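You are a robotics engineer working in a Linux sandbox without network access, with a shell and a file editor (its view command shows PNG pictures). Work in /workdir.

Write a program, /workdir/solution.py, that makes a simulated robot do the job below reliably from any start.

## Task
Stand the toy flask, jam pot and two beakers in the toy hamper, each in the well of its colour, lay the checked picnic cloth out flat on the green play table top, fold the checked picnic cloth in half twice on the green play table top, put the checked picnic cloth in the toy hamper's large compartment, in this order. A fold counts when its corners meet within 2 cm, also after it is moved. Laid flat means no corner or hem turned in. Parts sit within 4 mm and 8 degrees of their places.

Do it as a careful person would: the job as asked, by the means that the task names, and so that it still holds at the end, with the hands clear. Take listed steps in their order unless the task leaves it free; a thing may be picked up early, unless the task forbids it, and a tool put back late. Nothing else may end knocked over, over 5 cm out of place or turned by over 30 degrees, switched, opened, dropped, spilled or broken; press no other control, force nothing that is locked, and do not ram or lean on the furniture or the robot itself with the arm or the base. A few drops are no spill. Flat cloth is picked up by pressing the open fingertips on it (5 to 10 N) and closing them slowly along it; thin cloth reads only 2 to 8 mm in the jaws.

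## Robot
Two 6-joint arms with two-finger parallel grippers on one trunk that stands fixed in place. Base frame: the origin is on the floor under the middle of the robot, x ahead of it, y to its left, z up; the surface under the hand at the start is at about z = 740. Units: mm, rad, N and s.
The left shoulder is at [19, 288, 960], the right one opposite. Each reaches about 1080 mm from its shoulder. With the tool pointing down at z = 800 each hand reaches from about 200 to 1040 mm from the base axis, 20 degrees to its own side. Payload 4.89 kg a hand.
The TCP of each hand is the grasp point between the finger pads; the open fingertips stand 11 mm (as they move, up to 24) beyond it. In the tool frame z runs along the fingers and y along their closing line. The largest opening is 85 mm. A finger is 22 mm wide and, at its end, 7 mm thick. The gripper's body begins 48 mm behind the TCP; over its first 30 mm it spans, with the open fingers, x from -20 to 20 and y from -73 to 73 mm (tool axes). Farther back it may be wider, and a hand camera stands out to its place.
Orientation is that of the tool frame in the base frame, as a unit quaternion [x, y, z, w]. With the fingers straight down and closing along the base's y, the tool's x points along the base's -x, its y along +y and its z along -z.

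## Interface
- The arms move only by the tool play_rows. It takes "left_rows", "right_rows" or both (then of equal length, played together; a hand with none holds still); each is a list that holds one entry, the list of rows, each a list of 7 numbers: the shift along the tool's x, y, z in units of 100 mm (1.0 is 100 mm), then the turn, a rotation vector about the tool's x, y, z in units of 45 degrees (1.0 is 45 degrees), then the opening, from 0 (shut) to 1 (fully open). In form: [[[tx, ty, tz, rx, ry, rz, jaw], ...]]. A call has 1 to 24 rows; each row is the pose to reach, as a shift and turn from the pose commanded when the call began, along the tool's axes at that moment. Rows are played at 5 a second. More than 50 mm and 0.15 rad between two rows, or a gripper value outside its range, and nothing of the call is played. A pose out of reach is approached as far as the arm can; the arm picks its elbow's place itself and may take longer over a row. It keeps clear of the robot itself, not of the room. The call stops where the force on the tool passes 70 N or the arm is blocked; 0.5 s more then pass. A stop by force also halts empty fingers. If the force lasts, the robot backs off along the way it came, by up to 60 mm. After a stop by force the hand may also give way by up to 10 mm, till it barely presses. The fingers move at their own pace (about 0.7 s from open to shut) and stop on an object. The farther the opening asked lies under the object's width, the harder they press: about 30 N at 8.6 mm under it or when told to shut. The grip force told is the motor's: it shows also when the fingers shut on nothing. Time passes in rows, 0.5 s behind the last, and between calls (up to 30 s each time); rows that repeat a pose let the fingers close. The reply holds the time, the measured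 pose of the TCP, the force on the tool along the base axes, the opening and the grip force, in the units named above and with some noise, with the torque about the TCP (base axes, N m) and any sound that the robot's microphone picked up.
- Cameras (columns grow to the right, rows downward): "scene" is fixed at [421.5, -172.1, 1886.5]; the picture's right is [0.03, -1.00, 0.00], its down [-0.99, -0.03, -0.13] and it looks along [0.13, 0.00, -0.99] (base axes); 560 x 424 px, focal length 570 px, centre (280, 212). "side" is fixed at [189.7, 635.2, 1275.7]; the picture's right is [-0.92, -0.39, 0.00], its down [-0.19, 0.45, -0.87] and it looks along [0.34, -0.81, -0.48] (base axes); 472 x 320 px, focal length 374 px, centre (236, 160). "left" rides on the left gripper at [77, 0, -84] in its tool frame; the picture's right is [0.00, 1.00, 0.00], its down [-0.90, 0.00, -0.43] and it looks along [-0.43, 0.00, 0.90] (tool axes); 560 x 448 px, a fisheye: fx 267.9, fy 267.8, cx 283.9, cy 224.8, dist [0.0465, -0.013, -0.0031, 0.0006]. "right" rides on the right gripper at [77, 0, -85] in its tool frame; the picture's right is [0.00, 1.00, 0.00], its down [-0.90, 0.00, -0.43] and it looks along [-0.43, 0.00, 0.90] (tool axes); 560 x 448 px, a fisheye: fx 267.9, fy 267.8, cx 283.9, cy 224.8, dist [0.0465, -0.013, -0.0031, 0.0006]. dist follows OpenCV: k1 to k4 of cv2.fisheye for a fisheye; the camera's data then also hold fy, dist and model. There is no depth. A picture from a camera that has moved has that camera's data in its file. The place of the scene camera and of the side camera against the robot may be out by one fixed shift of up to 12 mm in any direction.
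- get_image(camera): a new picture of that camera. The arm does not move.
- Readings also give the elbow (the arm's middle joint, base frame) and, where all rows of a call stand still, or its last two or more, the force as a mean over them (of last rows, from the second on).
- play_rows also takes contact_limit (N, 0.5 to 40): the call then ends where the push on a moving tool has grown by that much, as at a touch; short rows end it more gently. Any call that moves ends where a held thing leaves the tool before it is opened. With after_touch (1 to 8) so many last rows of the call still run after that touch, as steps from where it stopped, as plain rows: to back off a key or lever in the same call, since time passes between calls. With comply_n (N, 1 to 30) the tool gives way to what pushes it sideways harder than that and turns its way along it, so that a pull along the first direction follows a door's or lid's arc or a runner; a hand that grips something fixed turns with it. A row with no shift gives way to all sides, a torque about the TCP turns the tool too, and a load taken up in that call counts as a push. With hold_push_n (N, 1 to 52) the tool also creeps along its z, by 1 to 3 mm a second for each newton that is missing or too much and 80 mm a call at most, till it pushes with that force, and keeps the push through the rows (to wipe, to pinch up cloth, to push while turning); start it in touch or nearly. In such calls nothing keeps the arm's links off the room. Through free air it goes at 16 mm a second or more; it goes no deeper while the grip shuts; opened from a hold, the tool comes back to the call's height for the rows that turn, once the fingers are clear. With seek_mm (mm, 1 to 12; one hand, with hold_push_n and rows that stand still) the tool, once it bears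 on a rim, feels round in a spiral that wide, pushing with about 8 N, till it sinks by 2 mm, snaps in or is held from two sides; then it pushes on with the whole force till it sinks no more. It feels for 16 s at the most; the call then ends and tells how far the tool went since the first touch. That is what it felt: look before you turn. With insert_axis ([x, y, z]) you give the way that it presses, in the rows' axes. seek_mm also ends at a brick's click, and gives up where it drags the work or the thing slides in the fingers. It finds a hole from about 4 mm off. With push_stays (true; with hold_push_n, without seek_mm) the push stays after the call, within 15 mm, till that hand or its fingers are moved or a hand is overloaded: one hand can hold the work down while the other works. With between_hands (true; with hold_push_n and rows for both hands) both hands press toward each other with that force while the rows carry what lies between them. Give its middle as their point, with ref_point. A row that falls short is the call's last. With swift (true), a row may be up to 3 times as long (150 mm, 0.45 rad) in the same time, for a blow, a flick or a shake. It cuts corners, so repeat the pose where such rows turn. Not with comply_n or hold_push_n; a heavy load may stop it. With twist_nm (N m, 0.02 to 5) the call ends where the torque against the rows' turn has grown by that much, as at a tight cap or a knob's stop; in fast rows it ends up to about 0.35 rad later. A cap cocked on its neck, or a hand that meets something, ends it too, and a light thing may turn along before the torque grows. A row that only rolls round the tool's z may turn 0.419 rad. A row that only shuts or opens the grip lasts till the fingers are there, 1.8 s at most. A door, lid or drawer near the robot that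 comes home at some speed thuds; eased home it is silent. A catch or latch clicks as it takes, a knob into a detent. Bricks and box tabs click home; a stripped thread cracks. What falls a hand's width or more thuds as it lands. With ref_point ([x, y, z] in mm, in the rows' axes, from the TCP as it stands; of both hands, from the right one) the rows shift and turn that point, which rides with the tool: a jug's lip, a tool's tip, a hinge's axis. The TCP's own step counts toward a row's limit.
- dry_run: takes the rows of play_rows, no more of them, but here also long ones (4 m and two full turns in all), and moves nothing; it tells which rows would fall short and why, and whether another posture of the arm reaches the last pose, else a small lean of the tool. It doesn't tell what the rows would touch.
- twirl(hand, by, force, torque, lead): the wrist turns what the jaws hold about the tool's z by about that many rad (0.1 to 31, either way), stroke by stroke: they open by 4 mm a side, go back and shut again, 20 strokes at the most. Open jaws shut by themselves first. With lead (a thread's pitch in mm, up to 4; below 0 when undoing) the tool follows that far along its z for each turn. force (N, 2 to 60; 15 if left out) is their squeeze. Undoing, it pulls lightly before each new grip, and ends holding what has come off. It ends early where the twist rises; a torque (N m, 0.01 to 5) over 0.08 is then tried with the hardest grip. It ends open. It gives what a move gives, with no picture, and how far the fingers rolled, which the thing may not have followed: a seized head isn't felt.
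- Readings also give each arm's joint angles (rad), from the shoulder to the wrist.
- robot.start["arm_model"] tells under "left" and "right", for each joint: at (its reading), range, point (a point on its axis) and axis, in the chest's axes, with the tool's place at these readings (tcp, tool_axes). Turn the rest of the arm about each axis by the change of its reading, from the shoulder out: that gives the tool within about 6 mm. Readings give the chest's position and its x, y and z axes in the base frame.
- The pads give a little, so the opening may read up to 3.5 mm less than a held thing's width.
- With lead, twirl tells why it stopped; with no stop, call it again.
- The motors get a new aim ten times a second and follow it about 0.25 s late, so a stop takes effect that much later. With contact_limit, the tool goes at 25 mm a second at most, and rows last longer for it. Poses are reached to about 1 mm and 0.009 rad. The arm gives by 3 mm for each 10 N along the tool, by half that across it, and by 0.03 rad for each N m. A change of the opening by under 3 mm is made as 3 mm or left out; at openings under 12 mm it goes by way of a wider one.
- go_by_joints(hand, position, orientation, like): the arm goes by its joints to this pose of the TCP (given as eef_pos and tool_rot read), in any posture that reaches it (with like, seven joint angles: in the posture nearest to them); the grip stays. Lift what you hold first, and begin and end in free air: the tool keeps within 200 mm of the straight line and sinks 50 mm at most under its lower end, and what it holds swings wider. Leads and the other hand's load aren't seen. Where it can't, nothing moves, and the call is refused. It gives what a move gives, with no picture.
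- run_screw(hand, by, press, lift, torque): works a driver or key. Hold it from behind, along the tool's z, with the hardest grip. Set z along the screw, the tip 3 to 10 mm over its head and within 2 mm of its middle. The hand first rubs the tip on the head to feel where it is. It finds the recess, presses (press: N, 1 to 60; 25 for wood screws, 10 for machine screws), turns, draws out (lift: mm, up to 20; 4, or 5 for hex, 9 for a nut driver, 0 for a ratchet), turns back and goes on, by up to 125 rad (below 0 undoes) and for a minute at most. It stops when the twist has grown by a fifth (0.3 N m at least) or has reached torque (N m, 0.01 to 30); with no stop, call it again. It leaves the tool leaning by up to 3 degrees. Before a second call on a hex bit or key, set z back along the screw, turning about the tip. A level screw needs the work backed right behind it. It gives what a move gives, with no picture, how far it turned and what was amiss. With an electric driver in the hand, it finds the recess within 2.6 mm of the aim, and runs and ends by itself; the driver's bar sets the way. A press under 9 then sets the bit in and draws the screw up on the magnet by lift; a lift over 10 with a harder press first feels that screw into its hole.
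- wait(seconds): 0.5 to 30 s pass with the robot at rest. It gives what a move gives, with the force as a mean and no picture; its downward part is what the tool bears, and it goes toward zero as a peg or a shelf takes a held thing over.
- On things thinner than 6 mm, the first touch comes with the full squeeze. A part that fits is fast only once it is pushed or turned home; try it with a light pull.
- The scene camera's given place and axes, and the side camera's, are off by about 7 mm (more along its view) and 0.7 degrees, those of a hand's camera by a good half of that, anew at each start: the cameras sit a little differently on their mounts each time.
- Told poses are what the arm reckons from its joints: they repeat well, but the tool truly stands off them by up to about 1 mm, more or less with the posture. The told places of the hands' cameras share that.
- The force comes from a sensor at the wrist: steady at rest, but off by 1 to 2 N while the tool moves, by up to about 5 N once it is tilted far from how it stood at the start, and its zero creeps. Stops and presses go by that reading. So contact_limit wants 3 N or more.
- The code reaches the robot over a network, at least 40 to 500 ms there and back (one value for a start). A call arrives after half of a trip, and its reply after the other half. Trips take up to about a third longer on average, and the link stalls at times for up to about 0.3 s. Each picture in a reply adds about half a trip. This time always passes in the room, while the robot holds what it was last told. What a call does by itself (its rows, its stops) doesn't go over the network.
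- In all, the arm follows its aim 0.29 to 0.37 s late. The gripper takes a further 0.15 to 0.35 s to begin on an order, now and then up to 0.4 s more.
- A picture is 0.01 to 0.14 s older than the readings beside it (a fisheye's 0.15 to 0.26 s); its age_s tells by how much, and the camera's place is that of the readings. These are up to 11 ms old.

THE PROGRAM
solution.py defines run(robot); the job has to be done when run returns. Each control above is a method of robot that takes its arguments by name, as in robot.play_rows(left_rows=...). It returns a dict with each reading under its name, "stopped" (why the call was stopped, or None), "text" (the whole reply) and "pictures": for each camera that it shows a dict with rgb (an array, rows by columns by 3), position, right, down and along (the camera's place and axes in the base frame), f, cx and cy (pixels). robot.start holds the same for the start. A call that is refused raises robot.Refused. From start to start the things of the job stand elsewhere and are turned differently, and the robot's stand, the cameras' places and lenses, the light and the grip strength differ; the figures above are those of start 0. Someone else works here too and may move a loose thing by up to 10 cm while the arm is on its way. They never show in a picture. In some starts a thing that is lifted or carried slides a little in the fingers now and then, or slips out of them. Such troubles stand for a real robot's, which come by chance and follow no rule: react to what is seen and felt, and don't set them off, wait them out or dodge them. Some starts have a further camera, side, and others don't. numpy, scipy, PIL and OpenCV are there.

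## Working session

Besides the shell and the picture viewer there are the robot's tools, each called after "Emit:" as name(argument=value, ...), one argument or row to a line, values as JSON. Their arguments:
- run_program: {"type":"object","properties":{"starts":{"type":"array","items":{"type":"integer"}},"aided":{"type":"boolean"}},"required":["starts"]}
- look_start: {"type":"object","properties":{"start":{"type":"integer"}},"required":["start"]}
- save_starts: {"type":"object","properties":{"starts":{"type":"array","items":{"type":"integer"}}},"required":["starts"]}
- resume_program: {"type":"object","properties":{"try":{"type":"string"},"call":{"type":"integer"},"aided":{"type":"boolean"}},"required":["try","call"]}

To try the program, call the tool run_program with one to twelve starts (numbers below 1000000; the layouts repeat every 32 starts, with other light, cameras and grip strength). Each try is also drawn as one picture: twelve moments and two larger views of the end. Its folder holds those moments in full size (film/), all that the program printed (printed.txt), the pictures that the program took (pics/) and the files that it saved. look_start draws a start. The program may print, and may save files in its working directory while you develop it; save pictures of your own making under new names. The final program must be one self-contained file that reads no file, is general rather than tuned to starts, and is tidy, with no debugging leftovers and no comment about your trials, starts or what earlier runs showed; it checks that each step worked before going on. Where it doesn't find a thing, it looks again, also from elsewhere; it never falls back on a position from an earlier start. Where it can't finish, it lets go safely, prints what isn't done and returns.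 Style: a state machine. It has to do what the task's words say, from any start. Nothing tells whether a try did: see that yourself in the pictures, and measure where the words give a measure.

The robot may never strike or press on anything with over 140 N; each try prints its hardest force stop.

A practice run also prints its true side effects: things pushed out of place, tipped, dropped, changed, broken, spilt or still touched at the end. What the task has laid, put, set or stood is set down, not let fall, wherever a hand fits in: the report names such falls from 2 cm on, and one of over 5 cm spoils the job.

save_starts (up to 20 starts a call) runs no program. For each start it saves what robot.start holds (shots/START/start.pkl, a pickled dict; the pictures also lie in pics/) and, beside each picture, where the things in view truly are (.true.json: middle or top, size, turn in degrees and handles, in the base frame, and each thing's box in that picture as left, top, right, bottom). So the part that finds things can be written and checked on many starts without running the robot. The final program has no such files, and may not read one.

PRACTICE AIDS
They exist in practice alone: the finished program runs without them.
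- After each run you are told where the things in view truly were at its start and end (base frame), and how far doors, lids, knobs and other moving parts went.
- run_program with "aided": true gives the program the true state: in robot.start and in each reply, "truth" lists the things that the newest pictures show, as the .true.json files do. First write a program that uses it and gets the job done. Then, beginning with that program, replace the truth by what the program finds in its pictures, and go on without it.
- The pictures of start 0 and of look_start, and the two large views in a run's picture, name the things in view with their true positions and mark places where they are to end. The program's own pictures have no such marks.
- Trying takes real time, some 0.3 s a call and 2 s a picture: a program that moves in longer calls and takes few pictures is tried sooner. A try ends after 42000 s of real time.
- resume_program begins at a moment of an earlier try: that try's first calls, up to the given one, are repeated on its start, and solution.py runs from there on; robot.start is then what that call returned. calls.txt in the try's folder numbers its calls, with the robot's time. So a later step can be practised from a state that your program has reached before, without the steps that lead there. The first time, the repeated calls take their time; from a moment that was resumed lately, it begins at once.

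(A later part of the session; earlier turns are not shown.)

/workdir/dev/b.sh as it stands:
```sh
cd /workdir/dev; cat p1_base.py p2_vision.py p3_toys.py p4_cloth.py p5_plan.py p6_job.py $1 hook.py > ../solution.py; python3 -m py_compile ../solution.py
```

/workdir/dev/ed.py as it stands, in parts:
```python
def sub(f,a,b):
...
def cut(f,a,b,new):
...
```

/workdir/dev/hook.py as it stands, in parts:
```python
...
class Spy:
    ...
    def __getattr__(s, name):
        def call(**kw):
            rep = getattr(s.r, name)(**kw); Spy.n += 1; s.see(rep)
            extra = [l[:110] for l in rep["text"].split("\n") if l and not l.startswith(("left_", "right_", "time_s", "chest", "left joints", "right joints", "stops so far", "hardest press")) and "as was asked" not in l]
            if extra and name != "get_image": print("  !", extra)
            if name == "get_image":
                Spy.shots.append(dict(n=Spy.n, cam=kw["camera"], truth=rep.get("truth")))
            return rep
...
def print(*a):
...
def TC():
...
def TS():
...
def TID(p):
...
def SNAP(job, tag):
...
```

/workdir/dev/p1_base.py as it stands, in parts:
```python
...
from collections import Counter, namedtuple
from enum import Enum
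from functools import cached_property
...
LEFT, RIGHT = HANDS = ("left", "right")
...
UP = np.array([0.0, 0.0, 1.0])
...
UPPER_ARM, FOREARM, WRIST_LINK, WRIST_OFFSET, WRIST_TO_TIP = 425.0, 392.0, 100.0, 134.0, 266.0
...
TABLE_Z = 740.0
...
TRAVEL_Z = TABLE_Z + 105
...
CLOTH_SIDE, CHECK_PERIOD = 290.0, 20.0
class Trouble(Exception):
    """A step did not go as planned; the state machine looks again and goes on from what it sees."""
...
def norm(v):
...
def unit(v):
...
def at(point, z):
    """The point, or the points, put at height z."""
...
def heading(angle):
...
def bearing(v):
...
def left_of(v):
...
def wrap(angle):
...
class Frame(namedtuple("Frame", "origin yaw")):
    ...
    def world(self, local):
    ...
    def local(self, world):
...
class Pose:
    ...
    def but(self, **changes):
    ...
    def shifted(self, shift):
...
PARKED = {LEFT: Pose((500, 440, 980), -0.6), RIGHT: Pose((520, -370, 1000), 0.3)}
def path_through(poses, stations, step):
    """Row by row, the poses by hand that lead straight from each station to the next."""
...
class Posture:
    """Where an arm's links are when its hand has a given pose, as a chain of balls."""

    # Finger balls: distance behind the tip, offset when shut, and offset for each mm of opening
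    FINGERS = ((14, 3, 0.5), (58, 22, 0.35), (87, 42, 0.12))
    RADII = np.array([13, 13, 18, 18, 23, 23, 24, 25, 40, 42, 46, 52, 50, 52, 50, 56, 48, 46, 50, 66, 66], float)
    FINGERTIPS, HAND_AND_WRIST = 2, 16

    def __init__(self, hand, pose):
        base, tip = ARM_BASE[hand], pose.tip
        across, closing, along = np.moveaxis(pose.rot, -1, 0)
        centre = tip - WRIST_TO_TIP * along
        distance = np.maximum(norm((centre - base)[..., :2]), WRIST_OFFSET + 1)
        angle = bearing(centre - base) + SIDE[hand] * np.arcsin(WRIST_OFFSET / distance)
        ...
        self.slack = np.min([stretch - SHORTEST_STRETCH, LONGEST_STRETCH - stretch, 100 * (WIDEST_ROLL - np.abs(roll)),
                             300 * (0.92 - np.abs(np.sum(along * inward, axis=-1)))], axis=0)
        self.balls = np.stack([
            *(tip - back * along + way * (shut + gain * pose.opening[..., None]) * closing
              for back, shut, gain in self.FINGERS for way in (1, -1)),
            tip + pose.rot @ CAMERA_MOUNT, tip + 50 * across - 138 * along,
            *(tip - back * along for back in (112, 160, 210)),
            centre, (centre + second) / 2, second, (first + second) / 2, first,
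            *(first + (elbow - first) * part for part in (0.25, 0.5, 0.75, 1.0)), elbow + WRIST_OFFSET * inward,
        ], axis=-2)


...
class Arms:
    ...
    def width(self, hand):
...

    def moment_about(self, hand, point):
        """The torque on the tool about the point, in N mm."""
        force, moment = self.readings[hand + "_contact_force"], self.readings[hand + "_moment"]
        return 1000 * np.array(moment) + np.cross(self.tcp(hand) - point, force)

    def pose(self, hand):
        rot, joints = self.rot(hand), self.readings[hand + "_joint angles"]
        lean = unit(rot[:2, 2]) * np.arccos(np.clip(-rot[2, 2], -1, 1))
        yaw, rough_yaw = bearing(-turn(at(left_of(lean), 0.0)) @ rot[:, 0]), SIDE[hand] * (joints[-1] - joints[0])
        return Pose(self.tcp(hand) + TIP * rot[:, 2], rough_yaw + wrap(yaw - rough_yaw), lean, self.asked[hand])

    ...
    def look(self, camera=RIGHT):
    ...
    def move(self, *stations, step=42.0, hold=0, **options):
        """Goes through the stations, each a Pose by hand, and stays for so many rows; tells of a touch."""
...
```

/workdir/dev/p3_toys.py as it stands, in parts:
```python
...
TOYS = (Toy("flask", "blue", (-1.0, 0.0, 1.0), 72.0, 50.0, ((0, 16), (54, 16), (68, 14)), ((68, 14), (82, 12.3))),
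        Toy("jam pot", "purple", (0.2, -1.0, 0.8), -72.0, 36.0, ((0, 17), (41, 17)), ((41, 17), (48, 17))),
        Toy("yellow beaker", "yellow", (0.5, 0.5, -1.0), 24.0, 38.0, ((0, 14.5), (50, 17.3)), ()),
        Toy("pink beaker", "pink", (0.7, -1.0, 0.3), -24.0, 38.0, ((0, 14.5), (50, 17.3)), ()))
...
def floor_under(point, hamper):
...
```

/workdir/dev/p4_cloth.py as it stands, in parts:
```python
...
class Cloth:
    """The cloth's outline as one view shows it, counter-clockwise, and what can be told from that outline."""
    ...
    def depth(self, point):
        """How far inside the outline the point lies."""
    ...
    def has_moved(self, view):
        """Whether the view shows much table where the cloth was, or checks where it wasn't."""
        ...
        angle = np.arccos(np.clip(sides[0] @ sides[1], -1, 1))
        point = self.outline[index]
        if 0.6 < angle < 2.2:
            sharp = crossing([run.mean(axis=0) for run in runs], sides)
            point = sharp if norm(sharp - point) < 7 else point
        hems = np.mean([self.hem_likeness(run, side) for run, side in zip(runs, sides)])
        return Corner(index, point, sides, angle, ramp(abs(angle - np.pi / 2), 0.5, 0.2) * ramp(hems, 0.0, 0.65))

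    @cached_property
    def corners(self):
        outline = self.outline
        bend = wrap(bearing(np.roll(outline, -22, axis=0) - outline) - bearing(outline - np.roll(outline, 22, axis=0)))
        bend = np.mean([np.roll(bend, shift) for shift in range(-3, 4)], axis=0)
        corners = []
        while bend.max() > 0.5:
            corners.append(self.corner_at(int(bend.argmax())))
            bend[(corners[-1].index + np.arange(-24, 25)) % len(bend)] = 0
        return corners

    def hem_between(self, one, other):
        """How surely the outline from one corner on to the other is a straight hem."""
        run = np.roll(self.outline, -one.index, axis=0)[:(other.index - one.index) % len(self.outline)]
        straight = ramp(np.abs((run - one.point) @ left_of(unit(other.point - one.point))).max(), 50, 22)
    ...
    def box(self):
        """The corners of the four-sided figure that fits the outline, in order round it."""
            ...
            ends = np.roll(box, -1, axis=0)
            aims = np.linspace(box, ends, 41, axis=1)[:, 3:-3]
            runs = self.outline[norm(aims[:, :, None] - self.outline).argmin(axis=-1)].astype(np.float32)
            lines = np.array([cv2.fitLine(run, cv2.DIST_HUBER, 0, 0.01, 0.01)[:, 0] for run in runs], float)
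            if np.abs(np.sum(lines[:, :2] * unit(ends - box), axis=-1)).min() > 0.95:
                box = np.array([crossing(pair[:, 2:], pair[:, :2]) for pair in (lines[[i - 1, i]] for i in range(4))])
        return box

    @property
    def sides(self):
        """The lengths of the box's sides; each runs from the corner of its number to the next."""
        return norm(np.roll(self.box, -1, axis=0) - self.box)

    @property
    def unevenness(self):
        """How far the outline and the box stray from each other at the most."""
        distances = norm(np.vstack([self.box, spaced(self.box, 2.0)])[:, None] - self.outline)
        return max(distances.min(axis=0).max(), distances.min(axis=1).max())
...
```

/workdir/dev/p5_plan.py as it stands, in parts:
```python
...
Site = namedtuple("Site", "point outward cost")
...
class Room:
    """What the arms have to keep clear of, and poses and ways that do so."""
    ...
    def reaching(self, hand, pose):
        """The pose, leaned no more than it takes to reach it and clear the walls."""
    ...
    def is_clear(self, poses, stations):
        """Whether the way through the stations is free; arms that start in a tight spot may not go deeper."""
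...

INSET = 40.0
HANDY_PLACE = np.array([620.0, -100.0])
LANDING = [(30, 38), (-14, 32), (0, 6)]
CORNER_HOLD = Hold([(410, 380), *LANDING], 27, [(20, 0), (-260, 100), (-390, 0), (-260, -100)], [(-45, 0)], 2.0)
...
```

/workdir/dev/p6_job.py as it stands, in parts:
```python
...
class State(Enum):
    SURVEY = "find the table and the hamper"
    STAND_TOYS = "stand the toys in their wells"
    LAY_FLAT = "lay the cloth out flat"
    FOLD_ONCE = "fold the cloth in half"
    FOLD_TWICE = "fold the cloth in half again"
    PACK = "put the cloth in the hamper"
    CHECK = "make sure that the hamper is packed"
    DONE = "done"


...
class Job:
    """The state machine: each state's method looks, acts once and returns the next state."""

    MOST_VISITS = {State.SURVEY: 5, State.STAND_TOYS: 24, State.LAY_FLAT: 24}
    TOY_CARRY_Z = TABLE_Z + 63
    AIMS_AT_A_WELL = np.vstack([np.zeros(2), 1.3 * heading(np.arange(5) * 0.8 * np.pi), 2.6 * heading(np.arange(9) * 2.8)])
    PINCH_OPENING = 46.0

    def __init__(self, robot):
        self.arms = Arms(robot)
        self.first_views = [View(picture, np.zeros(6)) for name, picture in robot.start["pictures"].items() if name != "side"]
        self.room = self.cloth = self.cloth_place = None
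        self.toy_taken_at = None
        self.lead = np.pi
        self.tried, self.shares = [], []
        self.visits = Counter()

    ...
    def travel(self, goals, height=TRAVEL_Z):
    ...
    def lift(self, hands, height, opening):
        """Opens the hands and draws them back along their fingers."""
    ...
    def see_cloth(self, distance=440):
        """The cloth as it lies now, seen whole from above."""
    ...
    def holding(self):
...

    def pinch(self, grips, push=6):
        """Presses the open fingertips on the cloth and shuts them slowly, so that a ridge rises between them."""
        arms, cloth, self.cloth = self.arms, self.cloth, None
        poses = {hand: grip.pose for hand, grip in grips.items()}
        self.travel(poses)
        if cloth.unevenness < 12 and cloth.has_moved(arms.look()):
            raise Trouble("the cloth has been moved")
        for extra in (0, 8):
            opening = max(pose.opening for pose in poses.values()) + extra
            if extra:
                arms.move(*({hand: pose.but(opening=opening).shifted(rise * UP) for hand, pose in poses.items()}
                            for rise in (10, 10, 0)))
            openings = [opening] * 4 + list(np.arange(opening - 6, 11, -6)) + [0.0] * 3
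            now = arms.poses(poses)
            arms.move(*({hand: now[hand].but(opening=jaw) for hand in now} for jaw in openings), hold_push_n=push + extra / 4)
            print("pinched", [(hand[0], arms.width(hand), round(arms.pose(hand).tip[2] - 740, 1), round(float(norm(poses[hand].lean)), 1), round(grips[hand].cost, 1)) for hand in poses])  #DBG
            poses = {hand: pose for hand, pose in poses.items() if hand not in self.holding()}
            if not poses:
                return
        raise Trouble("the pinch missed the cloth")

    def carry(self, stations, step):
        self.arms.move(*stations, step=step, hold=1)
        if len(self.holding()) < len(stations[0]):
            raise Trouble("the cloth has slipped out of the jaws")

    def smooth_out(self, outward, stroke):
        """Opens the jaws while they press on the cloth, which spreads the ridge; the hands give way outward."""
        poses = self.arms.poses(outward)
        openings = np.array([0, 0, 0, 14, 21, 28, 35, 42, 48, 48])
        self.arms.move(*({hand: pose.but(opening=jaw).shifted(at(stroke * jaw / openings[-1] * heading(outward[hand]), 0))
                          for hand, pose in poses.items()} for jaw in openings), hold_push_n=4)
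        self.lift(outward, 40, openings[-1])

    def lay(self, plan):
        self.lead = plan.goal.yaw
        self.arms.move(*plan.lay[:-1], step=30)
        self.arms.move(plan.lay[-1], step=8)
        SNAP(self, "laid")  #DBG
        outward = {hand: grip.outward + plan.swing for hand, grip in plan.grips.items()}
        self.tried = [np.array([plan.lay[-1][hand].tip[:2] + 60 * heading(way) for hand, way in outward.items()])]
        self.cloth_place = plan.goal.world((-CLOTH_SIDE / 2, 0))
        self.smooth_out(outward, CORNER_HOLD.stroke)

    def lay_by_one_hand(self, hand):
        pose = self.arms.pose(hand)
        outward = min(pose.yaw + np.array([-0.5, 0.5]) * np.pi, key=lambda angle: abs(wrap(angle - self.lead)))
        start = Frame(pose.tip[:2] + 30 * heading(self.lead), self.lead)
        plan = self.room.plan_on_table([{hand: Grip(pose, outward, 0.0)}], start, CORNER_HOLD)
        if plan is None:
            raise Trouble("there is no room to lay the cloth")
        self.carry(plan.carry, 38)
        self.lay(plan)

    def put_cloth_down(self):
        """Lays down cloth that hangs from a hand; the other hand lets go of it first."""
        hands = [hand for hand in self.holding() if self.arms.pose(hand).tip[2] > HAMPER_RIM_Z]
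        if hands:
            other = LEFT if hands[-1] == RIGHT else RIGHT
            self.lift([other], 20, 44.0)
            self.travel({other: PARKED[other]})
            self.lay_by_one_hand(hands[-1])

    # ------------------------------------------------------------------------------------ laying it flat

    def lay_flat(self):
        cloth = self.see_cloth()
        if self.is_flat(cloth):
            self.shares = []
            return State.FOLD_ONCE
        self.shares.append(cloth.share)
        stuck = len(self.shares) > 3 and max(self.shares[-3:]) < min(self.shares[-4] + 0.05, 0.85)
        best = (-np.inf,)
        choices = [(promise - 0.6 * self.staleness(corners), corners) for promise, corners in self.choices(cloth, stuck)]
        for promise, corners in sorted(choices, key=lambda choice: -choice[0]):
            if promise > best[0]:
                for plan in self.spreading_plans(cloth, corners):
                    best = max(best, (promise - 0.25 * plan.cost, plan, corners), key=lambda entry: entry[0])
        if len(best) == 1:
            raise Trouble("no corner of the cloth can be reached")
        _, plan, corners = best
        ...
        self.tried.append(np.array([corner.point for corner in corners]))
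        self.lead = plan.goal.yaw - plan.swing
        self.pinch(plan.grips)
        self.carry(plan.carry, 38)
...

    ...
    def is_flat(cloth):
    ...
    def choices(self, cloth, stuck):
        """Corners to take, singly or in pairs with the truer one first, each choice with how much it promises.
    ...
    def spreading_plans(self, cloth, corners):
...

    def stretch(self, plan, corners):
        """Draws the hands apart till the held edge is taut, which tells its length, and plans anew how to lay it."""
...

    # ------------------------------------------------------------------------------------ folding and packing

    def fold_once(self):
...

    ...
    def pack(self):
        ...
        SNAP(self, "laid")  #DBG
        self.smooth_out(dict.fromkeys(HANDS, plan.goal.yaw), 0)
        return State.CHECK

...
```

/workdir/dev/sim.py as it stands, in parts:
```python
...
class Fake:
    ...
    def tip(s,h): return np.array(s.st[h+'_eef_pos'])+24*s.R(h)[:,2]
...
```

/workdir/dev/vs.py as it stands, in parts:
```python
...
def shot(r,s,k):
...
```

```bash
cd /workdir; cat > dev/x1.py <<'EOF'

def LR(job, tag):
    job.arms.look("left"); job.arms.look("right"); print(" ", tag, TS(), [(job.arms.pose(h).tip - (0, 0, 740)).round(1) for h in HANDS], [job.arms.readings[h + "_contact_force"] for h in HANDS])
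def pull(job, cloth, pin, end, extra=6):
    arms, room = job.arms, job.room
    way = unit(end - pin); inward = left_of(way) * np.sign(left_of(way) @ (cloth.centre - pin))
    sites = [Site(at(pin + 25 * way + 14 * inward, TABLE_Z + 8), bearing(way), 0.0), Site(at(end - 9 * way + 14 * inward, TABLE_Z + 8), bearing(way), 0.0)]
    ways = [(w, order) for order in ((LEFT, RIGHT), (RIGHT, LEFT)) for w in room.grips({h: [s] for h, s in zip(order, sites)}, 0.0)]
    grips, order = min(ways, key=lambda e: sum(g.cost for g in e[0].values()))
    poses = {h: g.pose for h, g in grips.items()}
    job.travel(poses)
    arms.move(poses, hold=5, hold_push_n=5)
    LR(job, "pressed")
    poses = arms.poses(); d = CLOTH_SIDE - norm(end - pin) + extra
    arms.move(poses, {order[0]: poses[order[0]], order[1]: poses[order[1]].shifted(at(way * d, 0))}, step=6, hold=1, hold_push_n=5)
    LR(job, "pulled %d" % d)
    job.lift(HANDS, 40, 0.0); job.cloth = None
def exp(job):
    arms = job.arms
    cloth = job.see_cloth()
    corners = sorted([k for k in cloth.corners if TID(k.point) != "-"], key=lambda k: k.point[0])[:2]
    plan = min(job.spreading_plans(cloth, corners), key=lambda p: p.cost)
    job.pinch(plan.grips); LR(job, "pinched")
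    job.carry(plan.carry, 38); LR(job, "hung")
    arms.move(*plan.lay[:-1], step=30); LR(job, "low")
    arms.move(plan.lay[-1], step=8); LR(job, "laid")
    outward = {hand: grip.outward + plan.swing for hand, grip in plan.grips.items()}
    poses = arms.poses(); openings = np.array([0, 0, 0, 14, 21, 28, 35, 42, 48, 48])
    arms.move(*({hand: pose.but(opening=jaw).shifted(at(27 * jaw / openings[-1] * heading(outward[hand]), 0)) for hand, pose in poses.items()} for jaw in openings), hold_push_n=4)
    LR(job, "opened")
    job.lift(outward, 40, 48); LR(job, "lifted")
    job.cloth_place = plan.goal.world((-CLOTH_SIDE / 2, 0))
    for side in (1, -1):
        cloth = job.see_cloth(); c = TC()[:, :2]; loc = plan.goal.local(c)
        two = sorted([i for i in range(4) if loc[i, 1] * side > 0], key=lambda i: loc[i, 0])
        pull(job, cloth, c[two[0]], c[two[1]])
    job.see_cloth()
    return State.DONE
EOF
cd dev; python3 rs.py 15 0 LAY_FLAT x1.py
```

```text
(no output)
```

Emit:
resume_program(
  try="007_start0",
  call=96,
  aided=true,
)

```text
start 0: the program ran to its end; ended at 300 s after 44 calls; force stops 0; side effects: none; picture: runs/016_start0/film.png
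truly, at the start (base frame, mm): toy flask middle [512.0, -102.0, 781.0], turned -81.0 degrees; toy beaker middle [659.0, -127.0, 765.0], turned -69.0 degrees; toy beaker middle [632.0, -62.0, 765.0], turned 62.0 degrees; toy jam pot middle [704.0, -64.0, 764.0], turned 19.0 degrees; checked picnic cloth middle [604.0, -351.0, 759.0], its own corners [[525.0, -363.0, 743.0], [530.0, -272.0, 741.0], [571.0, -286.0, 742.0], [663.0, -477.0, 743.0]], 23% lying open; green play table top top [675.0, -185.0, 740.0], turned 90.0 degrees; toy hamper's large compartment top [631.0, 83.0, 744.0], turned 90.0 degrees; toy hamper middle [600.0, 83.0, 755.0], turned -90.0 degrees
truly, at the end (base frame, mm): toy flask middle [500.0, 158.0, 785.0], turned -81.0 degrees; toy beaker middle [502.0, 110.0, 769.0], turned -69.0 degrees; toy beaker middle [503.0, 63.0, 769.0], turned 62.0 degrees; toy jam pot middle [503.0, 14.0, 768.0], turned 87.0 degrees; checked picnic cloth middle [595.0, -227.0, 741.0], its own corners [[736.0, -81.0, 745.0], [458.0, -92.0, 756.0], [458.0, -376.0, 749.0], [743.0, -371.0, 741.0]], 98% lying open; green play table top top [675.0, -185.0, 740.0], turned 90.0 degrees; toy hamper's large compartment top [631.0, 89.0, 744.0], turned 91.0 degrees; small yellow t-shirt middle [527.0, 570.0, 762.0], its own corners (two of the hem, then the upper outer ends) [[476.0, 547.0, 743.0], [531.0, 576.0, 742.0], [559.0, 508.0, 741.0], [483.0, 685.0, 741.0]], the middle of its top edge [572.0, 605.0, 742.0], 22% lying open; toy hamper middle [599.0, 89.0, 755.0], turned -89.0 degrees
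```

```bash
cd /workdir; python3 dev/lg.py 16 -w 230; ls runs/016_start0/pics | grep png | tr '\n' ' '; python3 dev/crop.py 6 0.85 135 150 435 400 16:0:2,4,6,8,10,12,3,5,7,9,11,13
```

```text
--- 0
2 p0 SEE 736,-70,8 465,-82,15 460,-357,14 736,-360,1 open 0.97 top 15 share 1.01 True [292. 293. 289. 291.] unev 14.1
4 p0 pinched [('r', 1.9, 1.0, 0.0, 0.1), ('l', 6.7, 1.6, 0.0, 0.1)]
6 p2 pinched 725,-73,8 479,-94,3 479,-357,14 719,-360,1 open 0.9 top 21 [array([ 489.4, -100.5,    1.6]), array([ 493.1, -343.3,    1. ])] [[-1.7, 0.8, 6.0], [-0.5, 0.6, 6.6]]
9 p4 hung 865,-75,69 833,-104,279 836,-372,269 846,-364,53 open 0.17 top 303 [array([ 839.1, -114.1,  288.3]), array([ 848.5, -358.8,  288.4])] [[-1.7, -0.3, -0.7], [-0.5, -0.3, 0.5]]
12 p6 low 750,-83,8 508,-107,26 514,-373,12 752,-370,1 open 0.87 top 46 [array([ 517. , -116.3,   31.8]), array([ 525.2, -359.2,   32.4])] [[-0.8, -0.6, -0.2], [1.1, -0.3, -0.4]]
15 p8 laid 750,-83,8 523,-105,11 516,-371,9 751,-372,1 open 0.86 top 25 [array([ 529.9, -113.8,    6. ]), array([ 539.4, -358.7,    8. ])] [[-1.5, -0.5, 0.2], [0.0, -1.6, 5.8]]
18 p10 opened 752,-84,8 479,-84,8 504,-370,1 749,-373,1 open 0.92 top 27 [array([ 506.3, -101. ,    4.9]), array([ 512. , -362.6,    6.3])] [[-0.2, -0.8, -0.3], [0.0, 0.2, 0.0]]
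21 p12 lifted 752,-84,8 490,-91,16 504,-370,1 749,-373,1 open 0.91 top 27 [array([ 505.9, -101. ,   44.8]), array([ 511.5, -362.9,   46.3])] [[-0.6, -0.7, -0.8], [-0.5, 0.3, 0.4]]
23 p13 SEE 752,-84,8 490,-91,16 504,-370,1 749,-373,1 open 0.91 top 27 share 0.95 True [257. 295. 289. 293.] unev 24.2
27 p15 pressed 752,-84,8 490,-91,16 505,-371,2 749,-373,1 open 0.91 top 21 [array([ 513.9, -361. ,    2.1]), array([ 724.6, -348.7,    2.9])] [[-2.4, 1.0, 5.6], [-2.0, 0.4, 8.4]]
30 p17 pulled 50 750,-88,8 490,-89,15 452,-370,2 749,-373,1 open 0.96 top 16 [array([ 463.2, -360.3,    2.2]), array([ 724.7, -348.7,    3. ])] [[1.3, -0.7, 4.8], [-1.5, 0.5, 6.7]]
33 p18 SEE 750,-88,8 490,-89,15 456,-368,9 746,-376,1 open 0.96 top 16 share 1.01 True [299. 291. 283. 294.] unev 20.0
37 p20 pressed 750,-88,8 489,-91,15 456,-368,9 746,-376,1 open 0.96 top 15 [array([ 499.5, -102.8,    1.2]), array([ 724.4, -102.5,    0.7])] [[-0.8, 0.2, 7.0], [0.1, 0.3, 3.5]]
40 p22 pulled 35 742,-86,7 455,-92,16 458,-375,9 743,-373,1 open 0.98 top 16 [array([ 465.1, -103.1,    1.2]), array([ 724.3, -102.4,    0.7])] [[3.5, -0.9, 3.9], [-2.0, 0.0, 3.9]]
43 p23 SEE 736,-81,5 458,-92,16 458,-376,9 743,-371,1 open 0.98 top 16 share 1.02 True [294. 293. 291. 293.] unev 10.9
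122_right.png 124_right.png 128_left.png 129_right.png 132_left.png 133_right.png 135_left.png 136_right.png 138_left.png 139_right.png 141_left.png 142_right.png 144_left.png 145_right.png 148_right.png 151_left.png 152_right.png 154_left.png 155_right.png 159_right.png 162_left.png 163_right.png 165_left.png 166_right.png 170_right.png 
```

View /workdir/dev/m.png

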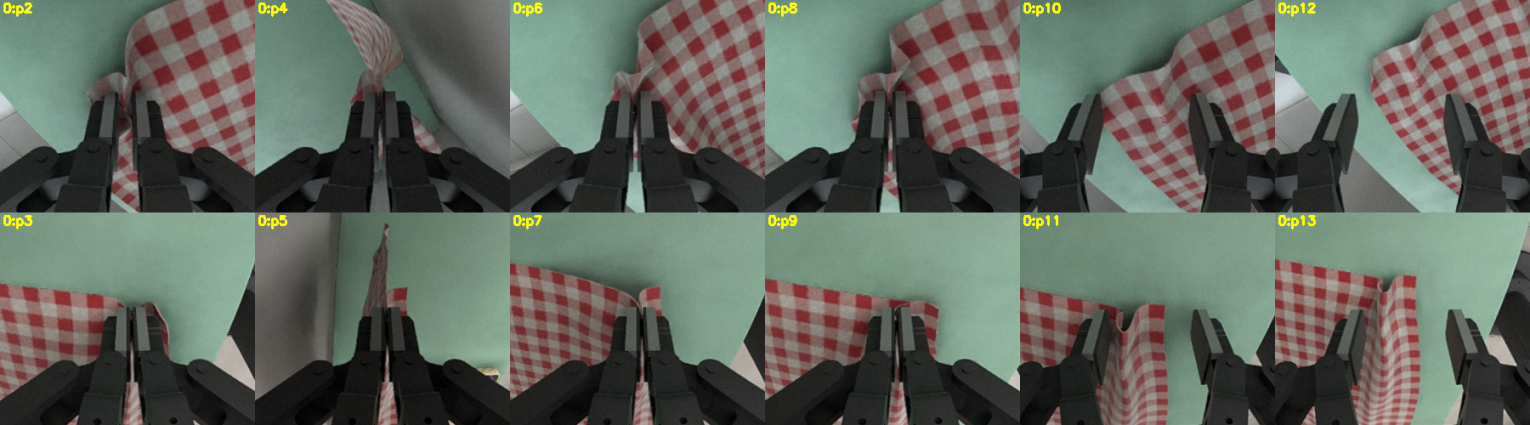

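```bash
cd /workdir; cd dev; cat ld.py; cat > a12.py <<'EOF'
from ld import *
exec(open('p5_plan.py').read()+open('p6_job.py').read())
np.set_printoptions(precision=1,suppress=True,linewidth=200)
for r,s,k,row in ((15,1,33,24),(15,1,41,23),(15,12,38,23),(15,24,30,24),(15,0,35,0),(15,20,36,0),(15,3,32,0),(15,5,35,0),(15,4,35,0)):
    v,h,table,sh=shot(r,s,k); c=Cloth(v,table,h)
    job=Job.__new__(Job); job.room=Room(table,h); job.room.stood=list(TOYS)
    best=(-9,)
    for promise,corners in sorted(job.choices(c,False),key=lambda x:-x[0])[:3]:
        for plan in job.spreading_plans(c,corners):
            if abs(wrap(plan.goal.yaw-np.pi))>1: best=max(best,(promise-.25*plan.cost,plan),key=lambda e:e[0])
    plan=best[1]
    path=path_through({h:g.pose for h,g in plan.grips.items()},plan.carry,38)
    A,B=(Posture(h,path[h]).balls for h in HANDS)
    D=norm(A[:,:,None]-B[:,None])-Posture.RADII[:,None]-Posture.RADII
    print(s,k,'swing %.1f lead %d'%(plan.swing,np.degrees(plan.goal.yaw)),'fail row',row,'of',len(D))
    print('  ',[(i+1,int(d.min()),*map(int,np.unravel_index(d.argmin(),d.shape))) for i,d in enumerate(D)][-8:], path[LEFT].tip[-1],path[RIGHT].tip[-1])
EOF
python3 a12.py; grep -h "would meet" ../runs/015_start*/log.txt | head -3
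```

```text
# loaders for saved runs
from vs import *
np.set_printoptions(precision=1,suppress=True,linewidth=200,legacy="1.25")
def toolpose(s,v,cam='right'):
    st=pickle.load(open(f'/workdir/shots/{s}/start.pkl','rb')); p=st['pictures'][cam]
    ax=lambda p:np.column_stack([p[n] for n in('right','down','along')])
    R0=Rotation.from_quat(st[cam+'_tool_rot']).as_matrix(); M=R0.T@ax(p); m=R0.T@(np.array(p['position'])-st[cam+'_eef_pos'])
    R=ax(v.picture)@M.T; return v.picture['position']-R@m,R
TN=('toy flask','toy beaker','toy jam pot')
1 33 swing 1.6 lead 90 fail row 24 of 30
   [(23, 12, 11, 20), (24, 7, 11, 20), (25, 7, 11, 20), (26, 10, 11, 20), (27, 17, 11, 20), (28, 27, 11, 20), (29, 41, 11, 20), (30, 57, 11, 20)] [ 626.  -511.4 1030. ] [ 877.4 -511.1 1030. ]
1 41 swing 1.3 lead 75 fail row 23 of 26
   [(19, 76, 12, 20), (20, 43, 11, 20), (21, 31, 11, 20), (22, 20, 11, 20), (23, 12, 11, 20), (24, 8, 11, 20), (25, 8, 11, 20), (26, 12, 11, 20)] [ 624.8 -501.4 1030. ] [ 868.7 -568.5 1030. ]
12 38 swing 1.6 lead 90 fail row 23 of 30
   [(23, 20, 11, 20), (24, 18, 11, 20), (25, 19, 11, 20), (26, 21, 11, 20), (27, 26, 11, 20), (28, 34, 11, 20), (29, 43, 11, 20), (30, 54, 11, 20)] [ 575.4 -534.7 1030. ] [ 831.9 -535.8 1030. ]
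24 30 swing 1.3 lead 29 fail row 24 of 31
   [(24, 99, 11, 20), (25, 100, 11, 20), (26, 106, 11, 20), (27, 114, 11, 20), (28, 126, 11, 20), (29, 141, 11, 20), (30, 154, 1, 4), (31, 156, 1, 4)] [ 314.3 -486.2 1030. ] [ 402.1 -650.8 1030. ]
0 35 swing 1.6 lead 90 fail row 0 of 26
   [(19, 88, 11, 13), (20, 95, 11, 13), (21, 84, 13, 20), (22, 76, 13, 20), (23, 70, 13, 20), (24, 64, 13, 20), (25, 60, 13, 20), (26, 56, 13, 20)] [ 479.9 -435.  1030. ] [ 737.  -434.5 1030. ]
20 36 swing 0.3 lead 0 fail row 0 of 17
   [(10, 221, 8, 8), (11, 218, 8, 8), (12, 217, 8, 8), (13, 218, 8, 8), (14, 217, 8, 8), (15, 218, 8, 8), (16, 217, 8, 8), (17, 218, 8, 8)] [ 516.4  -83.8 1030. ] [ 517.  -338.3 1030. ]
3 32 swing 1.6 lead 90 fail row 0 of 27
   [(20, 88, 12, 20), (21, 73, 12, 20), (22, 68, 12, 20), (23, 63, 12, 20), (24, 58, 11, 20), (25, 53, 11, 20), (26, 50, 11, 20), (27, 48, 11, 20)] [ 518.2 -484.6 1030. ] [ 776.  -483.6 1030. ]
5 35 swing 1.7 lead 90 fail row 0 of 29
   [(22, 97, 5, 6), (23, 98, 5, 6), (24, 94, 11, 20), (25, 88, 11, 20), (26, 82, 11, 20), (27, 77, 11, 20), (28, 73, 11, 20), (29, 69, 11, 20)] [ 660.5 -473.3 1030. ] [ 861.9 -480.8 1030. ]
4 35 swing 0.9 lead 90 fail row 0 of 24
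   [(17, 70, 5, 6), (18, 75, 5, 6), (19, 81, 5, 6), (20, 85, 5, 6), (21, 88, 5, 6), (22, 92, 5, 6), (23, 95, 5, 6), (24, 98, 3, 6)] [ 719.5 -424.4 1030. ] [ 913.2 -437.9 1030. ]
[105 p34 284s]   ! ['left hand out of reach, approached as far as the arm can: row 24 (row 24: the arm would meet the other arm; sh']
[106 p34 287s]   ! ['left hand out of reach, approached as far as the arm can: row 3 (row 3: the arm would meet the other arm; shor']
[145 p41 434s]   ! ['left hand out of reach, approached as far as the arm can: row 23 (row 23: the arm would meet the other arm; sh']
```

```bash
cd /workdir; python3 dev/vs.py 6 0.56 225 15:5:25,27,29,31,33,35 15:9:25,27,29,31,33,36 15:2:28,30,33,36,38,40
```

```text
(no output)
```

View /workdir/dev/m.png

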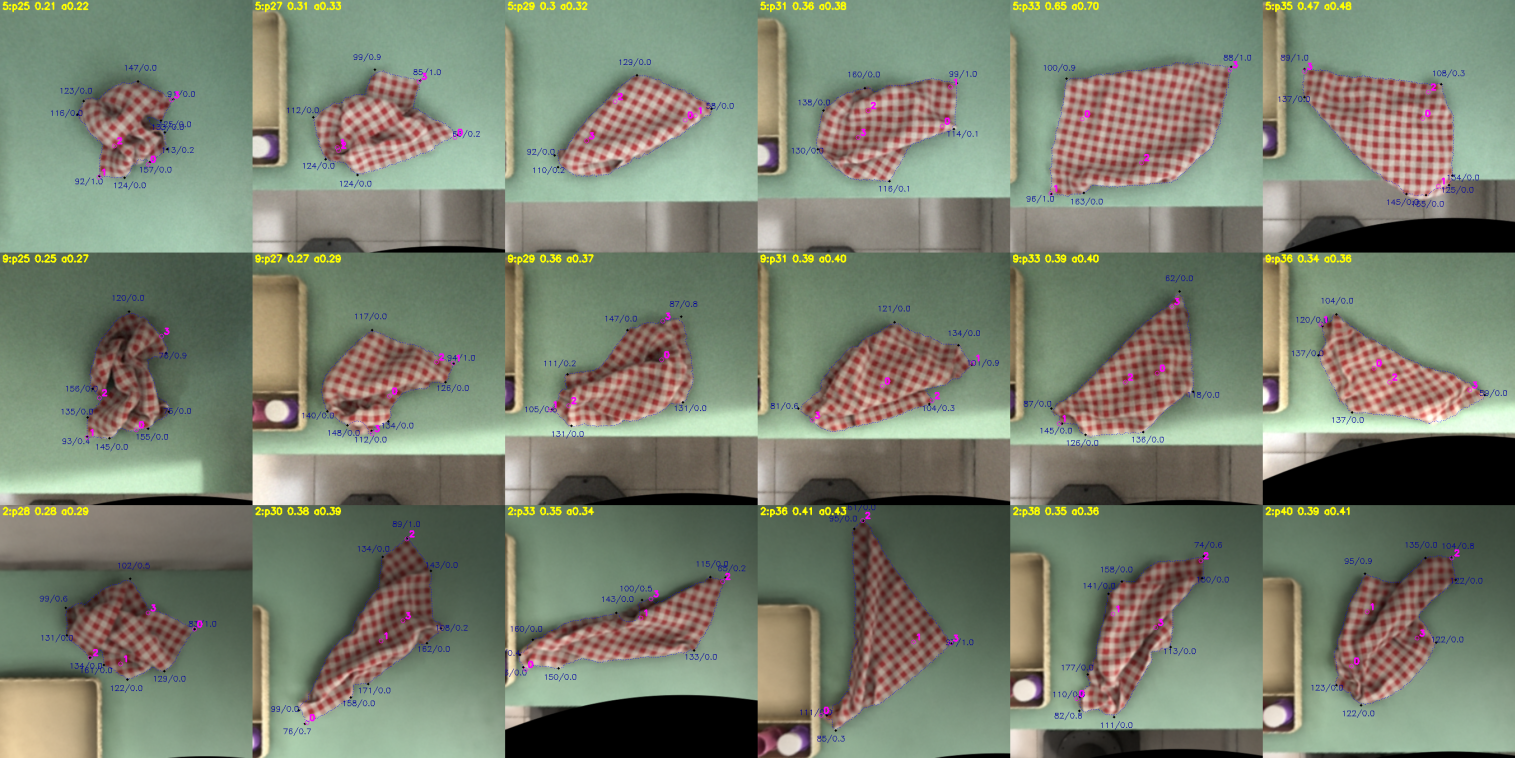

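```bash
cd /workdir/dev; cat ed.py; cat > _e.py <<'EOF'
from ed import *
f='p1_base.py'
sub(f,"56, 48, 46, 50, 66, 66], float)","56, 48, 46, 50, 66, 90, 80, 80], float)")
sub(f,"""            *(first + (elbow - first) * part for part in (0.25, 0.5, 0.75, 1.0)), elbow + WRIST_OFFSET * inward,
""","""            *(first + (elbow - first) * part for part in (0.25, 0.5, 0.75, 1.0)),
            *(elbow + WRIST_OFFSET * inward + (base - elbow) * part for part in (0.0, 0.25, 0.5)),
""")
cut(f,"    def moment_about(","    def pose(self, hand)","")
f='p5_plan.py'
sub(f,"INSET = 40.0","INSET = 35.0")
sub(f,"LANDING = [(30, 38), (-14, 32), (0, 6)]","LANDING = [(30, 38), (-10, 30), (0, 6)]")
f='p4_cloth.py'
sub(f,"""    @property
    def unevenness""","""    @cached_property
    def tips(self):
        \"\"\"The points of the outline that reach farthest into the box's corners.\"\"\"
        return self.outline[np.argmax(self.outline @ (self.box - self.box.mean(axis=0)).T, axis=0)]

    @property
    def unevenness""")
f='p6_job.py'
sub(f,"""    FOLD_ONCE = "fold""","""    SMOOTH = "draw the cloth's sides taut"
    FOLD_ONCE = "fold""")
sub(f,"State.LAY_FLAT: 24}","State.LAY_FLAT: 30, State.SMOOTH: 40}")
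sub(f,"""        self.tried, self.shares = [], []
""","""        self.tried, self.shares, self.pulled = [], [], []
""")
sub(f,"""            print("pinched", [""","""            W = [arms.width(hand) for hand in poses]  #DBG
            self.ease_off(poses)
            print("pinched", W, [""")
sub(f,"""    def carry(self, stations, step):
        self.arms.move(*stations, step=step, hold=1)
""","""    def ease_off(self, hands):
        \"\"\"Takes the fingertips just off the table, where they can finish shutting on the ridge.\"\"\"
        with suppress(Trouble):
            self.arms.move({hand: pose.shifted(4 * UP) for hand, pose in self.arms.poses(hands).items()}, step=2, hold=2)

    def carry(self, stations, step, **options):
        self.arms.move(*stations, step=step, hold=1, **options)
""")
cut(f,"    def smooth_out(","    def lay(self, plan)",'''    def open_out(self, outward, stroke):
        """Opens the jaws while they press on the cloth, which spreads the ridge; the hands give way outward."""
        poses, openings = self.arms.poses(outward), np.array([13, 13, 13, 13, 13, 20, 27, 34, 41, 48, 48])
        stations = [{hand: pose.but(opening=jaw).shifted(at(stroke * jaw / openings[-1] * heading(outward[hand]), 0))
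                     for hand, pose in poses.items()} for jaw in openings]
        self.arms.move(stations[0], hold=1)
        self.arms.move(*stations[1:], hold_push_n=5)
        print("opened", [(round(self.arms.pose(h).tip[2] - 740, 1), self.arms.readings[h + "_contact_force"][2]) for h in outward])  #DBG
        self.lift(outward, 40, openings[-1])

''')
sub(f,"self.smooth_out(outward, CORNER_HOLD.stroke)","self.pulled = []\n        self.open_out(outward, CORNER_HOLD.stroke)")
sub(f,"self.smooth_out(dict","self.open_out(dict")
cut(f,"    def put_cloth_down(","    # ------------------------------------------------------------------------------------ laying it flat",'''    def put_cloth_down(self):
        """Sets held cloth straight down if it is still low; else one hand lets go of it and the other lays it."""
        held = self.arms.poses(self.holding())
        if any(pose.tip[2] > TABLE_Z + 160 for pose in held.values()):
            hand, other = (RIGHT, LEFT) if RIGHT in held else (LEFT, RIGHT)
            self.lift([other], 20, 44.0)
            self.travel({other: PARKED[other]})
            self.lay_by_one_hand(hand)
        elif held:
            self.arms.move({hand: pose.but(tip=at(pose.tip, floor_under(pose.tip, self.room.hamper) + 12))
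                            for hand, pose in held.items()}, step=5, contact_limit=5)

''')
sub(f,"""        self.shares.append(cloth.share)
""","""        if self.slack_sides(cloth):
            return State.SMOOTH
        self.shares.append(cloth.share)
""")
sub(f,"""        self.carry(plan.carry, 38)
        self.lead = plan.goal.yaw
        if len(corners) == 1:
""","""        self.carry(plan.carry[:1], 38)
        if SHAKE and cloth.share < 0.75:
            self.shake(plan.grips)
        self.carry(plan.carry[1:], 38)
        self.lead = plan.goal.yaw
        if len(corners) == 1:
""")
sub(f,"""    def stretch(self, plan""","""    def shake(self, hands):
        \"\"\"Shakes the hanging cloth, well above the toys, so that its bunches fall open.\"\"\"
        poses = self.arms.poses(hands)
        for rise, way in product((90, 40), (-1, 1)):
            low, high = ({hand: self.room.reaching(hand, pose.shifted(shift)) for hand, pose in poses.items()}
                         for shift in (rise * UP, at(way * 70 * heading(self.lead), rise + 80)))
            if self.room.is_clear(self.arms.poses(), [low, high]):
                SNAP(self, "unshaken")  #DBG
                self.carry([low], 38)
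                self.carry([high, high, low, low] * 3 + [high, low] * 3 + [low] * 2, 130, swift=True)
                self.carry([poses], 20)
                SNAP(self, "shaken")  #DBG
                return

    def stretch(self, plan""")
sub(f,"""    # ------------------------------------------------------------------------------------ folding and packing
""",'''    def slack_sides(self, cloth):
        """The sides of a spread cloth that ridges still shorten and that haven't been pulled yet, shortest first."""
        if cloth.share < 0.78 or cloth.unevenness > 32:
            return []
        sides = sorted(zip(cloth.tips, np.roll(cloth.tips, -1, axis=0)), key=lambda ends: norm(ends[1] - ends[0]))
        return [(one, other) for one, other in sides if norm(other - one) < CLOTH_SIDE - 9
                and all(norm((one + other) / 2 - middle) > 80 for middle in self.pulled)]

    def smooth(self):
        """Presses a fingertip on each end of a short side and draws the two apart."""
        arms, cloth = self.arms, self.see_cloth()
        if self.is_flat(cloth) or not self.slack_sides(cloth):
            return State.LAY_FLAT
        ends = np.array(self.slack_sides(cloth)[0])
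        self.pulled.append(ends.mean(axis=0))
        along = unit(ends[1] - ends[0])
        line = ends.mean(axis=0) + 16 * unit(cloth.centre - ends.mean(axis=0)) + np.arange(-170, 171)[:, None] * along
        line = line[[cloth.depth(point) > 0 for point in line]]
        sites = [[Site(at(line[end] - 9 * way * along, TABLE_Z + 8), bearing(way * along), 0.0)] for end, way in ((0, -1), (-1, 1))]
        ways = [grips for order in permutations(sites) for grips in self.room.grips(dict(zip(HANDS, order)), 0.0)]
        stroke = max(CLOTH_SIDE + 8 - norm(line[-1] - line[0]), 8) / 2

        def apart(grips, poses):
            return {hand: poses[hand].shifted(at(stroke * heading(grip.outward), 0)) for hand, grip in grips.items()}

        for grips in sorted(ways, key=lambda grips: sum(grip.cost for grip in grips.values())):
            poses = {hand: grip.pose for hand, grip in grips.items()}
            if self.room.is_clear(poses, [apart(grips, poses)]) and self.room.way(arms.poses(), poses, TRAVEL_Z):
                break
        else:
            raise Trouble("a side of the cloth is out of the hands' reach")
        self.reach_cloth(poses)
        arms.move(*[poses] * 6, apart(grips, poses), step=3, hold=1, hold_push_n=5)
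        print("pulled", [TID(p) for p in ends], int(norm(ends[1] - ends[0])), "stroke %d" % stroke, [(round(arms.pose(h).tip[2] - 740, 1), round(float(norm(poses[h].lean)), 1)) for h in HANDS])  #DBG
        self.lift(HANDS, 40, 0.0)
        return State.SMOOTH

    # ------------------------------------------------------------------------------------ folding and packing
''')
sub(f,'''        arms, cloth, self.cloth = self.arms, self.cloth, None
        poses = {hand: grip.pose for hand, grip in grips.items()}
        self.travel(poses)
        if cloth.unevenness < 12 and cloth.has_moved(arms.look()):
            raise Trouble("the cloth has been moved")
''','''        arms, poses = self.arms, {hand: grip.pose for hand, grip in grips.items()}
        self.reach_cloth(poses)
''')
sub(f,'''    def pinch(self''','''    def reach_cloth(self, poses):
        """Takes the hands to the cloth and, if it lies spread or folded, makes sure that it is still there."""
        cloth, self.cloth = self.cloth, None
        self.travel(poses)
        if cloth.unevenness < 14 and cloth.has_moved(self.arms.look()):
            raise Trouble("the cloth has been moved")

    def pinch(self''')
sub('p1_base.py',"from enum","from contextlib import suppress\nfrom enum")
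sub('hook.py','''if extra and name != "get_image": print("  !", extra)''','''if extra and name != "get_image": print("  !", rep.get("left_width"), rep.get("right_width"), extra)''')
EOF
python3 _e.py; cat > lim.py <<'EOF'

SHAKE = True
def _init(self, robot, plain=Job.__init__):
    global SHAKE
    plain(self, robot); SHAKE = int(np.asarray(robot.start["pictures"]["scene"]["rgb"]).sum()) % 3 > 0; print("SHAKE", SHAKE)
Job.__init__ = _init
def _flat(self, plain=Job.lay_flat):
    if Spy.t > 430 and not (self.is_flat(self.see_cloth()) or self.slack_sides(self.see_cloth())): return State.DONE
    return plain(self)
Job.lay_flat = _flat
Job.MOST_VISITS.update({State.FOLD_ONCE: 3, State.FOLD_TWICE: 3, State.PACK: 3})
EOF
sh b.sh lim.py; grep -n "def floor_under" -A6 p*.py; sed -n 1,200p sim.py | grep -n "cloth\|def " | head -60
```

```text
def sub(f,a,b):
    f='/workdir/dev/'+f; s=open(f).read(); assert s.count(a)==1,(f,a,s.count(a)); open(f,'w').write(s.replace(a,b))
def cut(f,a,b,new):
    f='/workdir/dev/'+f; s=open(f).read(); assert s.count(a)==1,(f,a,s.count(a)); i=s.index(a); j=s.index(b,i+1) if b else len(s); open(f,'w').write(s[:i]+new+s[j:])
p3_toys.py:143:def floor_under(point, hamper):
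p3_toys.py-144-    return HAMPER_FLOOR_Z if hamper.beyond(HAMPER_HALF, point) < 0 else TABLE_Z
p3_toys.py-145-
p3_toys.py-146-
p3_toys.py-147-def colour_outside_well(view, toy, hamper):
p3_toys.py-148-    ring = hamper.world(toy.well + (WELL_RADIUS + 5) * heading(np.arange(0, 6.3, 0.3)))
p3_toys.py-149-    well = view.project(np.vstack([at(ring, HAMPER_FLOOR_Z), at(ring, WELL_RIM_Z)]))
1:# crude offline world: perfect motion, flat rendering, canned cloth behaviour. python3 sim.py [-v] starts...
8:    def __init__(s,n):
14:        c=np.array(g('checked picnic cloth')[0]['centre'][:2]); s.cf=Frame(c,s.rng.uniform(0,6.3)); s.poly=np.array([(80,80),(20,80),(-50,50),(-75,0),(-60,-55),(0,-75),(55,-50),(80,20.)]); s.stage='heap'
18:    def R(s,h): return Rotation.from_quat(s.st[h+'_tool_rot']).as_matrix()
19:    def tip(s,h): return np.array(s.st[h+'_eef_pos'])+24*s.R(h)[:,2]
20:    def play_rows(s,**kw):
54:    def drop(s):
66:    def get_image(s,camera):
```

```bash
cd /workdir/dev; grep -c "def smooth\|def shake\|def ease_off" p6_job.py; sed -n 20,66p sim.py; tail -12 sim.py
```

```text
3
    def play_rows(s,**kw):
        H=[h for h in HANDS if h+'_rows' in kw]; rows={h:np.array(kw[h+'_rows'][0]) for h in H}; p0={h:(np.array(s.st[h+'_eef_pos']),s.R(h)) for h in H}; stop=None; N=len(rows[H[0]]); assert 1<=N<=24
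        for h in H:
            r=np.vstack([np.zeros(7),rows[h]]); rs=Rotation.from_rotvec(r[:,3:6]*np.pi/4)
            if norm(np.diff(r[:,:3],axis=0)).max()>.5 or (rs[:-1].inv()*rs[1:]).magnitude().max()>.15 or r[:,6].min()<0 or r[:,6].max()>1: raise s.Refused('step')
        s.st['time_s']+=.9+4*('hold_push_n' in kw)
        for i in range(N):
            for h in H:
                old=s.R(h); op=s.tip(h); R=p0[h][1]@turn(rows[h][i,3:6]*np.pi/4); s.st[h+'_eef_pos']=p0[h][0]+p0[h][1]@rows[h][i,:3]*100; s.st[h+'_tool_rot']=Rotation.from_matrix(R).as_quat()
                s.yaw[h]-=Rotation.from_matrix(old.T@R).as_rotvec()[2]; s.st[h+'_joint angles']=[-SIDE[h]*s.yaw[h],0]; w=rows[h][i,6]*85; tip=s.tip(h); dt=max(.2,norm(tip-op)/25*('contact_limit' in kw))
                if h==RIGHT:
                    if s.held is None and 20<w<31:
                        for k,t in enumerate(s.toys):
                            if norm(t.level(t.toy.grip_at)-tip)<18: s.held=(k,(t.middle-tip)@R,t.axis@R)
                    if s.held:
                        k,m,a=s.held; t=s.toys[k]=s.toys[k]._replace(middle=tip+R@m,axis=R@a)
                        if w>36: s.held=None
                        else: w=2*t.toy.radius-.3
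                        if 'contact_limit' in kw and t.level(0)[2]<floor_under(t.middle,s.h)+2: stop='as was asked'
                if w==0 and 'hold_push_n' in kw and h not in s.hold: s.hold[h]=1; s.trail=[]
                if w>10 and h in s.hold:
                    if all(k in H for k in s.hold): s.drop(); s.hold={}
                    else: del s.hold[h]
                s.st[h+'_width']=2. if h in s.hold else w
            s.st['time_s']+=dt
            if s.hold: s.trail.append(np.mean([s.tip(h) for h in s.hold],0))
            if len(s.hold)==2 and 'contact_limit' in kw and norm(s.tip(LEFT)-s.tip(RIGHT))>(290 if s.stage=='kite' else 266): stop='as was asked'
            A=Arms.__new__(Arms); A.readings=s.st; A.asked={h:s.st[h+'_width'] for h in HANDS}; P=A.poses(); s.yaw={h:float(P[h].yaw) for h in HANDS}
            if i%2 or i==N-1:
                w=[min(s.room.slack(h,P[h]) for h in H),gap_between(*(Posture(h,P[h]).balls for h in HANDS))]
                if min(w)<-3 and min(w)<min(s.worst): print('TIGHT',np.round(w),P[LEFT].numbers,P[RIGHT].numbers)
                s.worst=np.minimum(s.worst,w)
            if stop: break
        return dict(s.st,stopped=stop)
    def drop(s):
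        m=s.trail[-1]; far=[p for p in s.trail if norm((p-m)[:2])>70]
        if not far: return
        lead=bearing(m-far[-1]); L=290
        if len(s.hold)==1: s.stage,o,P='kite',70,[(0,0),(-300,85),(-400,0),(-290,-95)]
        elif s.stage=='kite':
            a=.41; sg=s.rng.choice([1,-1]); s.stage,o='as',65; f=Frame(np.array([0,158.]),-a); P=f.world([(0,0),(-L,0),(-L,-L),(-L*np.tan(a),-L)]); f=Frame(np.array([0,158.]),a); P=np.array([(0,0),(-L,0),(-L,-L),(-L*np.tan(a),-L)])
            s.cf=Frame(Frame(m[:2]+o*heading(lead),lead).world((0,158*sg)),lead+a*sg); s.poly=P*[1,sg]; s.log.append(s.stage); return
        elif s.stage in('as','heap'): s.stage,o,P='flat',70,[(0,L/2),(-L,L/2),(-L,-L/2),(0,-L/2)]
        elif s.stage=='flat': s.stage,o,P='half',12,[(0,L/2),(-L/2,L/2),(-L/2,-L/2),(0,-L/2)]
        else: s.stage,o,P=dict(half='quarter').get(s.stage,'packed'),12+32*(s.stage!='half'),[(0,L/4),(-L/2,L/4),(-L/2,-L/4),(0,-L/4)]
        s.cf=Frame(m[:2]+o*heading(lead),lead+s.rng.normal()*.02); s.poly=np.array(P,float); s.log.append(s.stage)
    def get_image(s,camera):
        w=hit(758)
        for t in TOYS: im[np.abs(norm(w-s.h.world(t.well))-18.5)<1.3]=COL[t.colour]
        pic=dict(s.p,rgb=im,position=pos,right=ax[:,0],down=ax[:,1],along=ax[:,2]); v=View(pic,np.zeros(6))
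        for t in sorted(s.toys,key=lambda t:-norm(t.middle-pos)):
            lb=t.labels(v); im[lb==1]=COL[t.toy.colour]; im[lb==2]=205
        return dict(pictures={camera:pic},text='')
V='-v' in sys.argv; LIE='-l' in sys.argv
for n in [int(a) for a in sys.argv[1:] if a[0]!='-']:
    open('log.txt','w'); f=Fake(n); t0=time.time(); Spy.n=0; run(f); L=open('log.txt').read().split('\n')
    if V: builtins.print('\n'.join(l[:230] for l in L if '==' not in l))
    import re
    builtins.print(n,f.h.origin.astype(int),' '.join(f.log),'%ds'%f.st['time_s'],'cpu%d'%(time.time()-t0),np.round(f.worst),'costs',' '.join(m[1]+'@'+m[2] for l in L for m in [re.search(r'cost (\S+) swing \S+ lead (\S+)',l)] if m),[l[-110:] for l in L if 'While' in l or 'Error' in l or 'TIGHT' in l][:2],flush=True)
```

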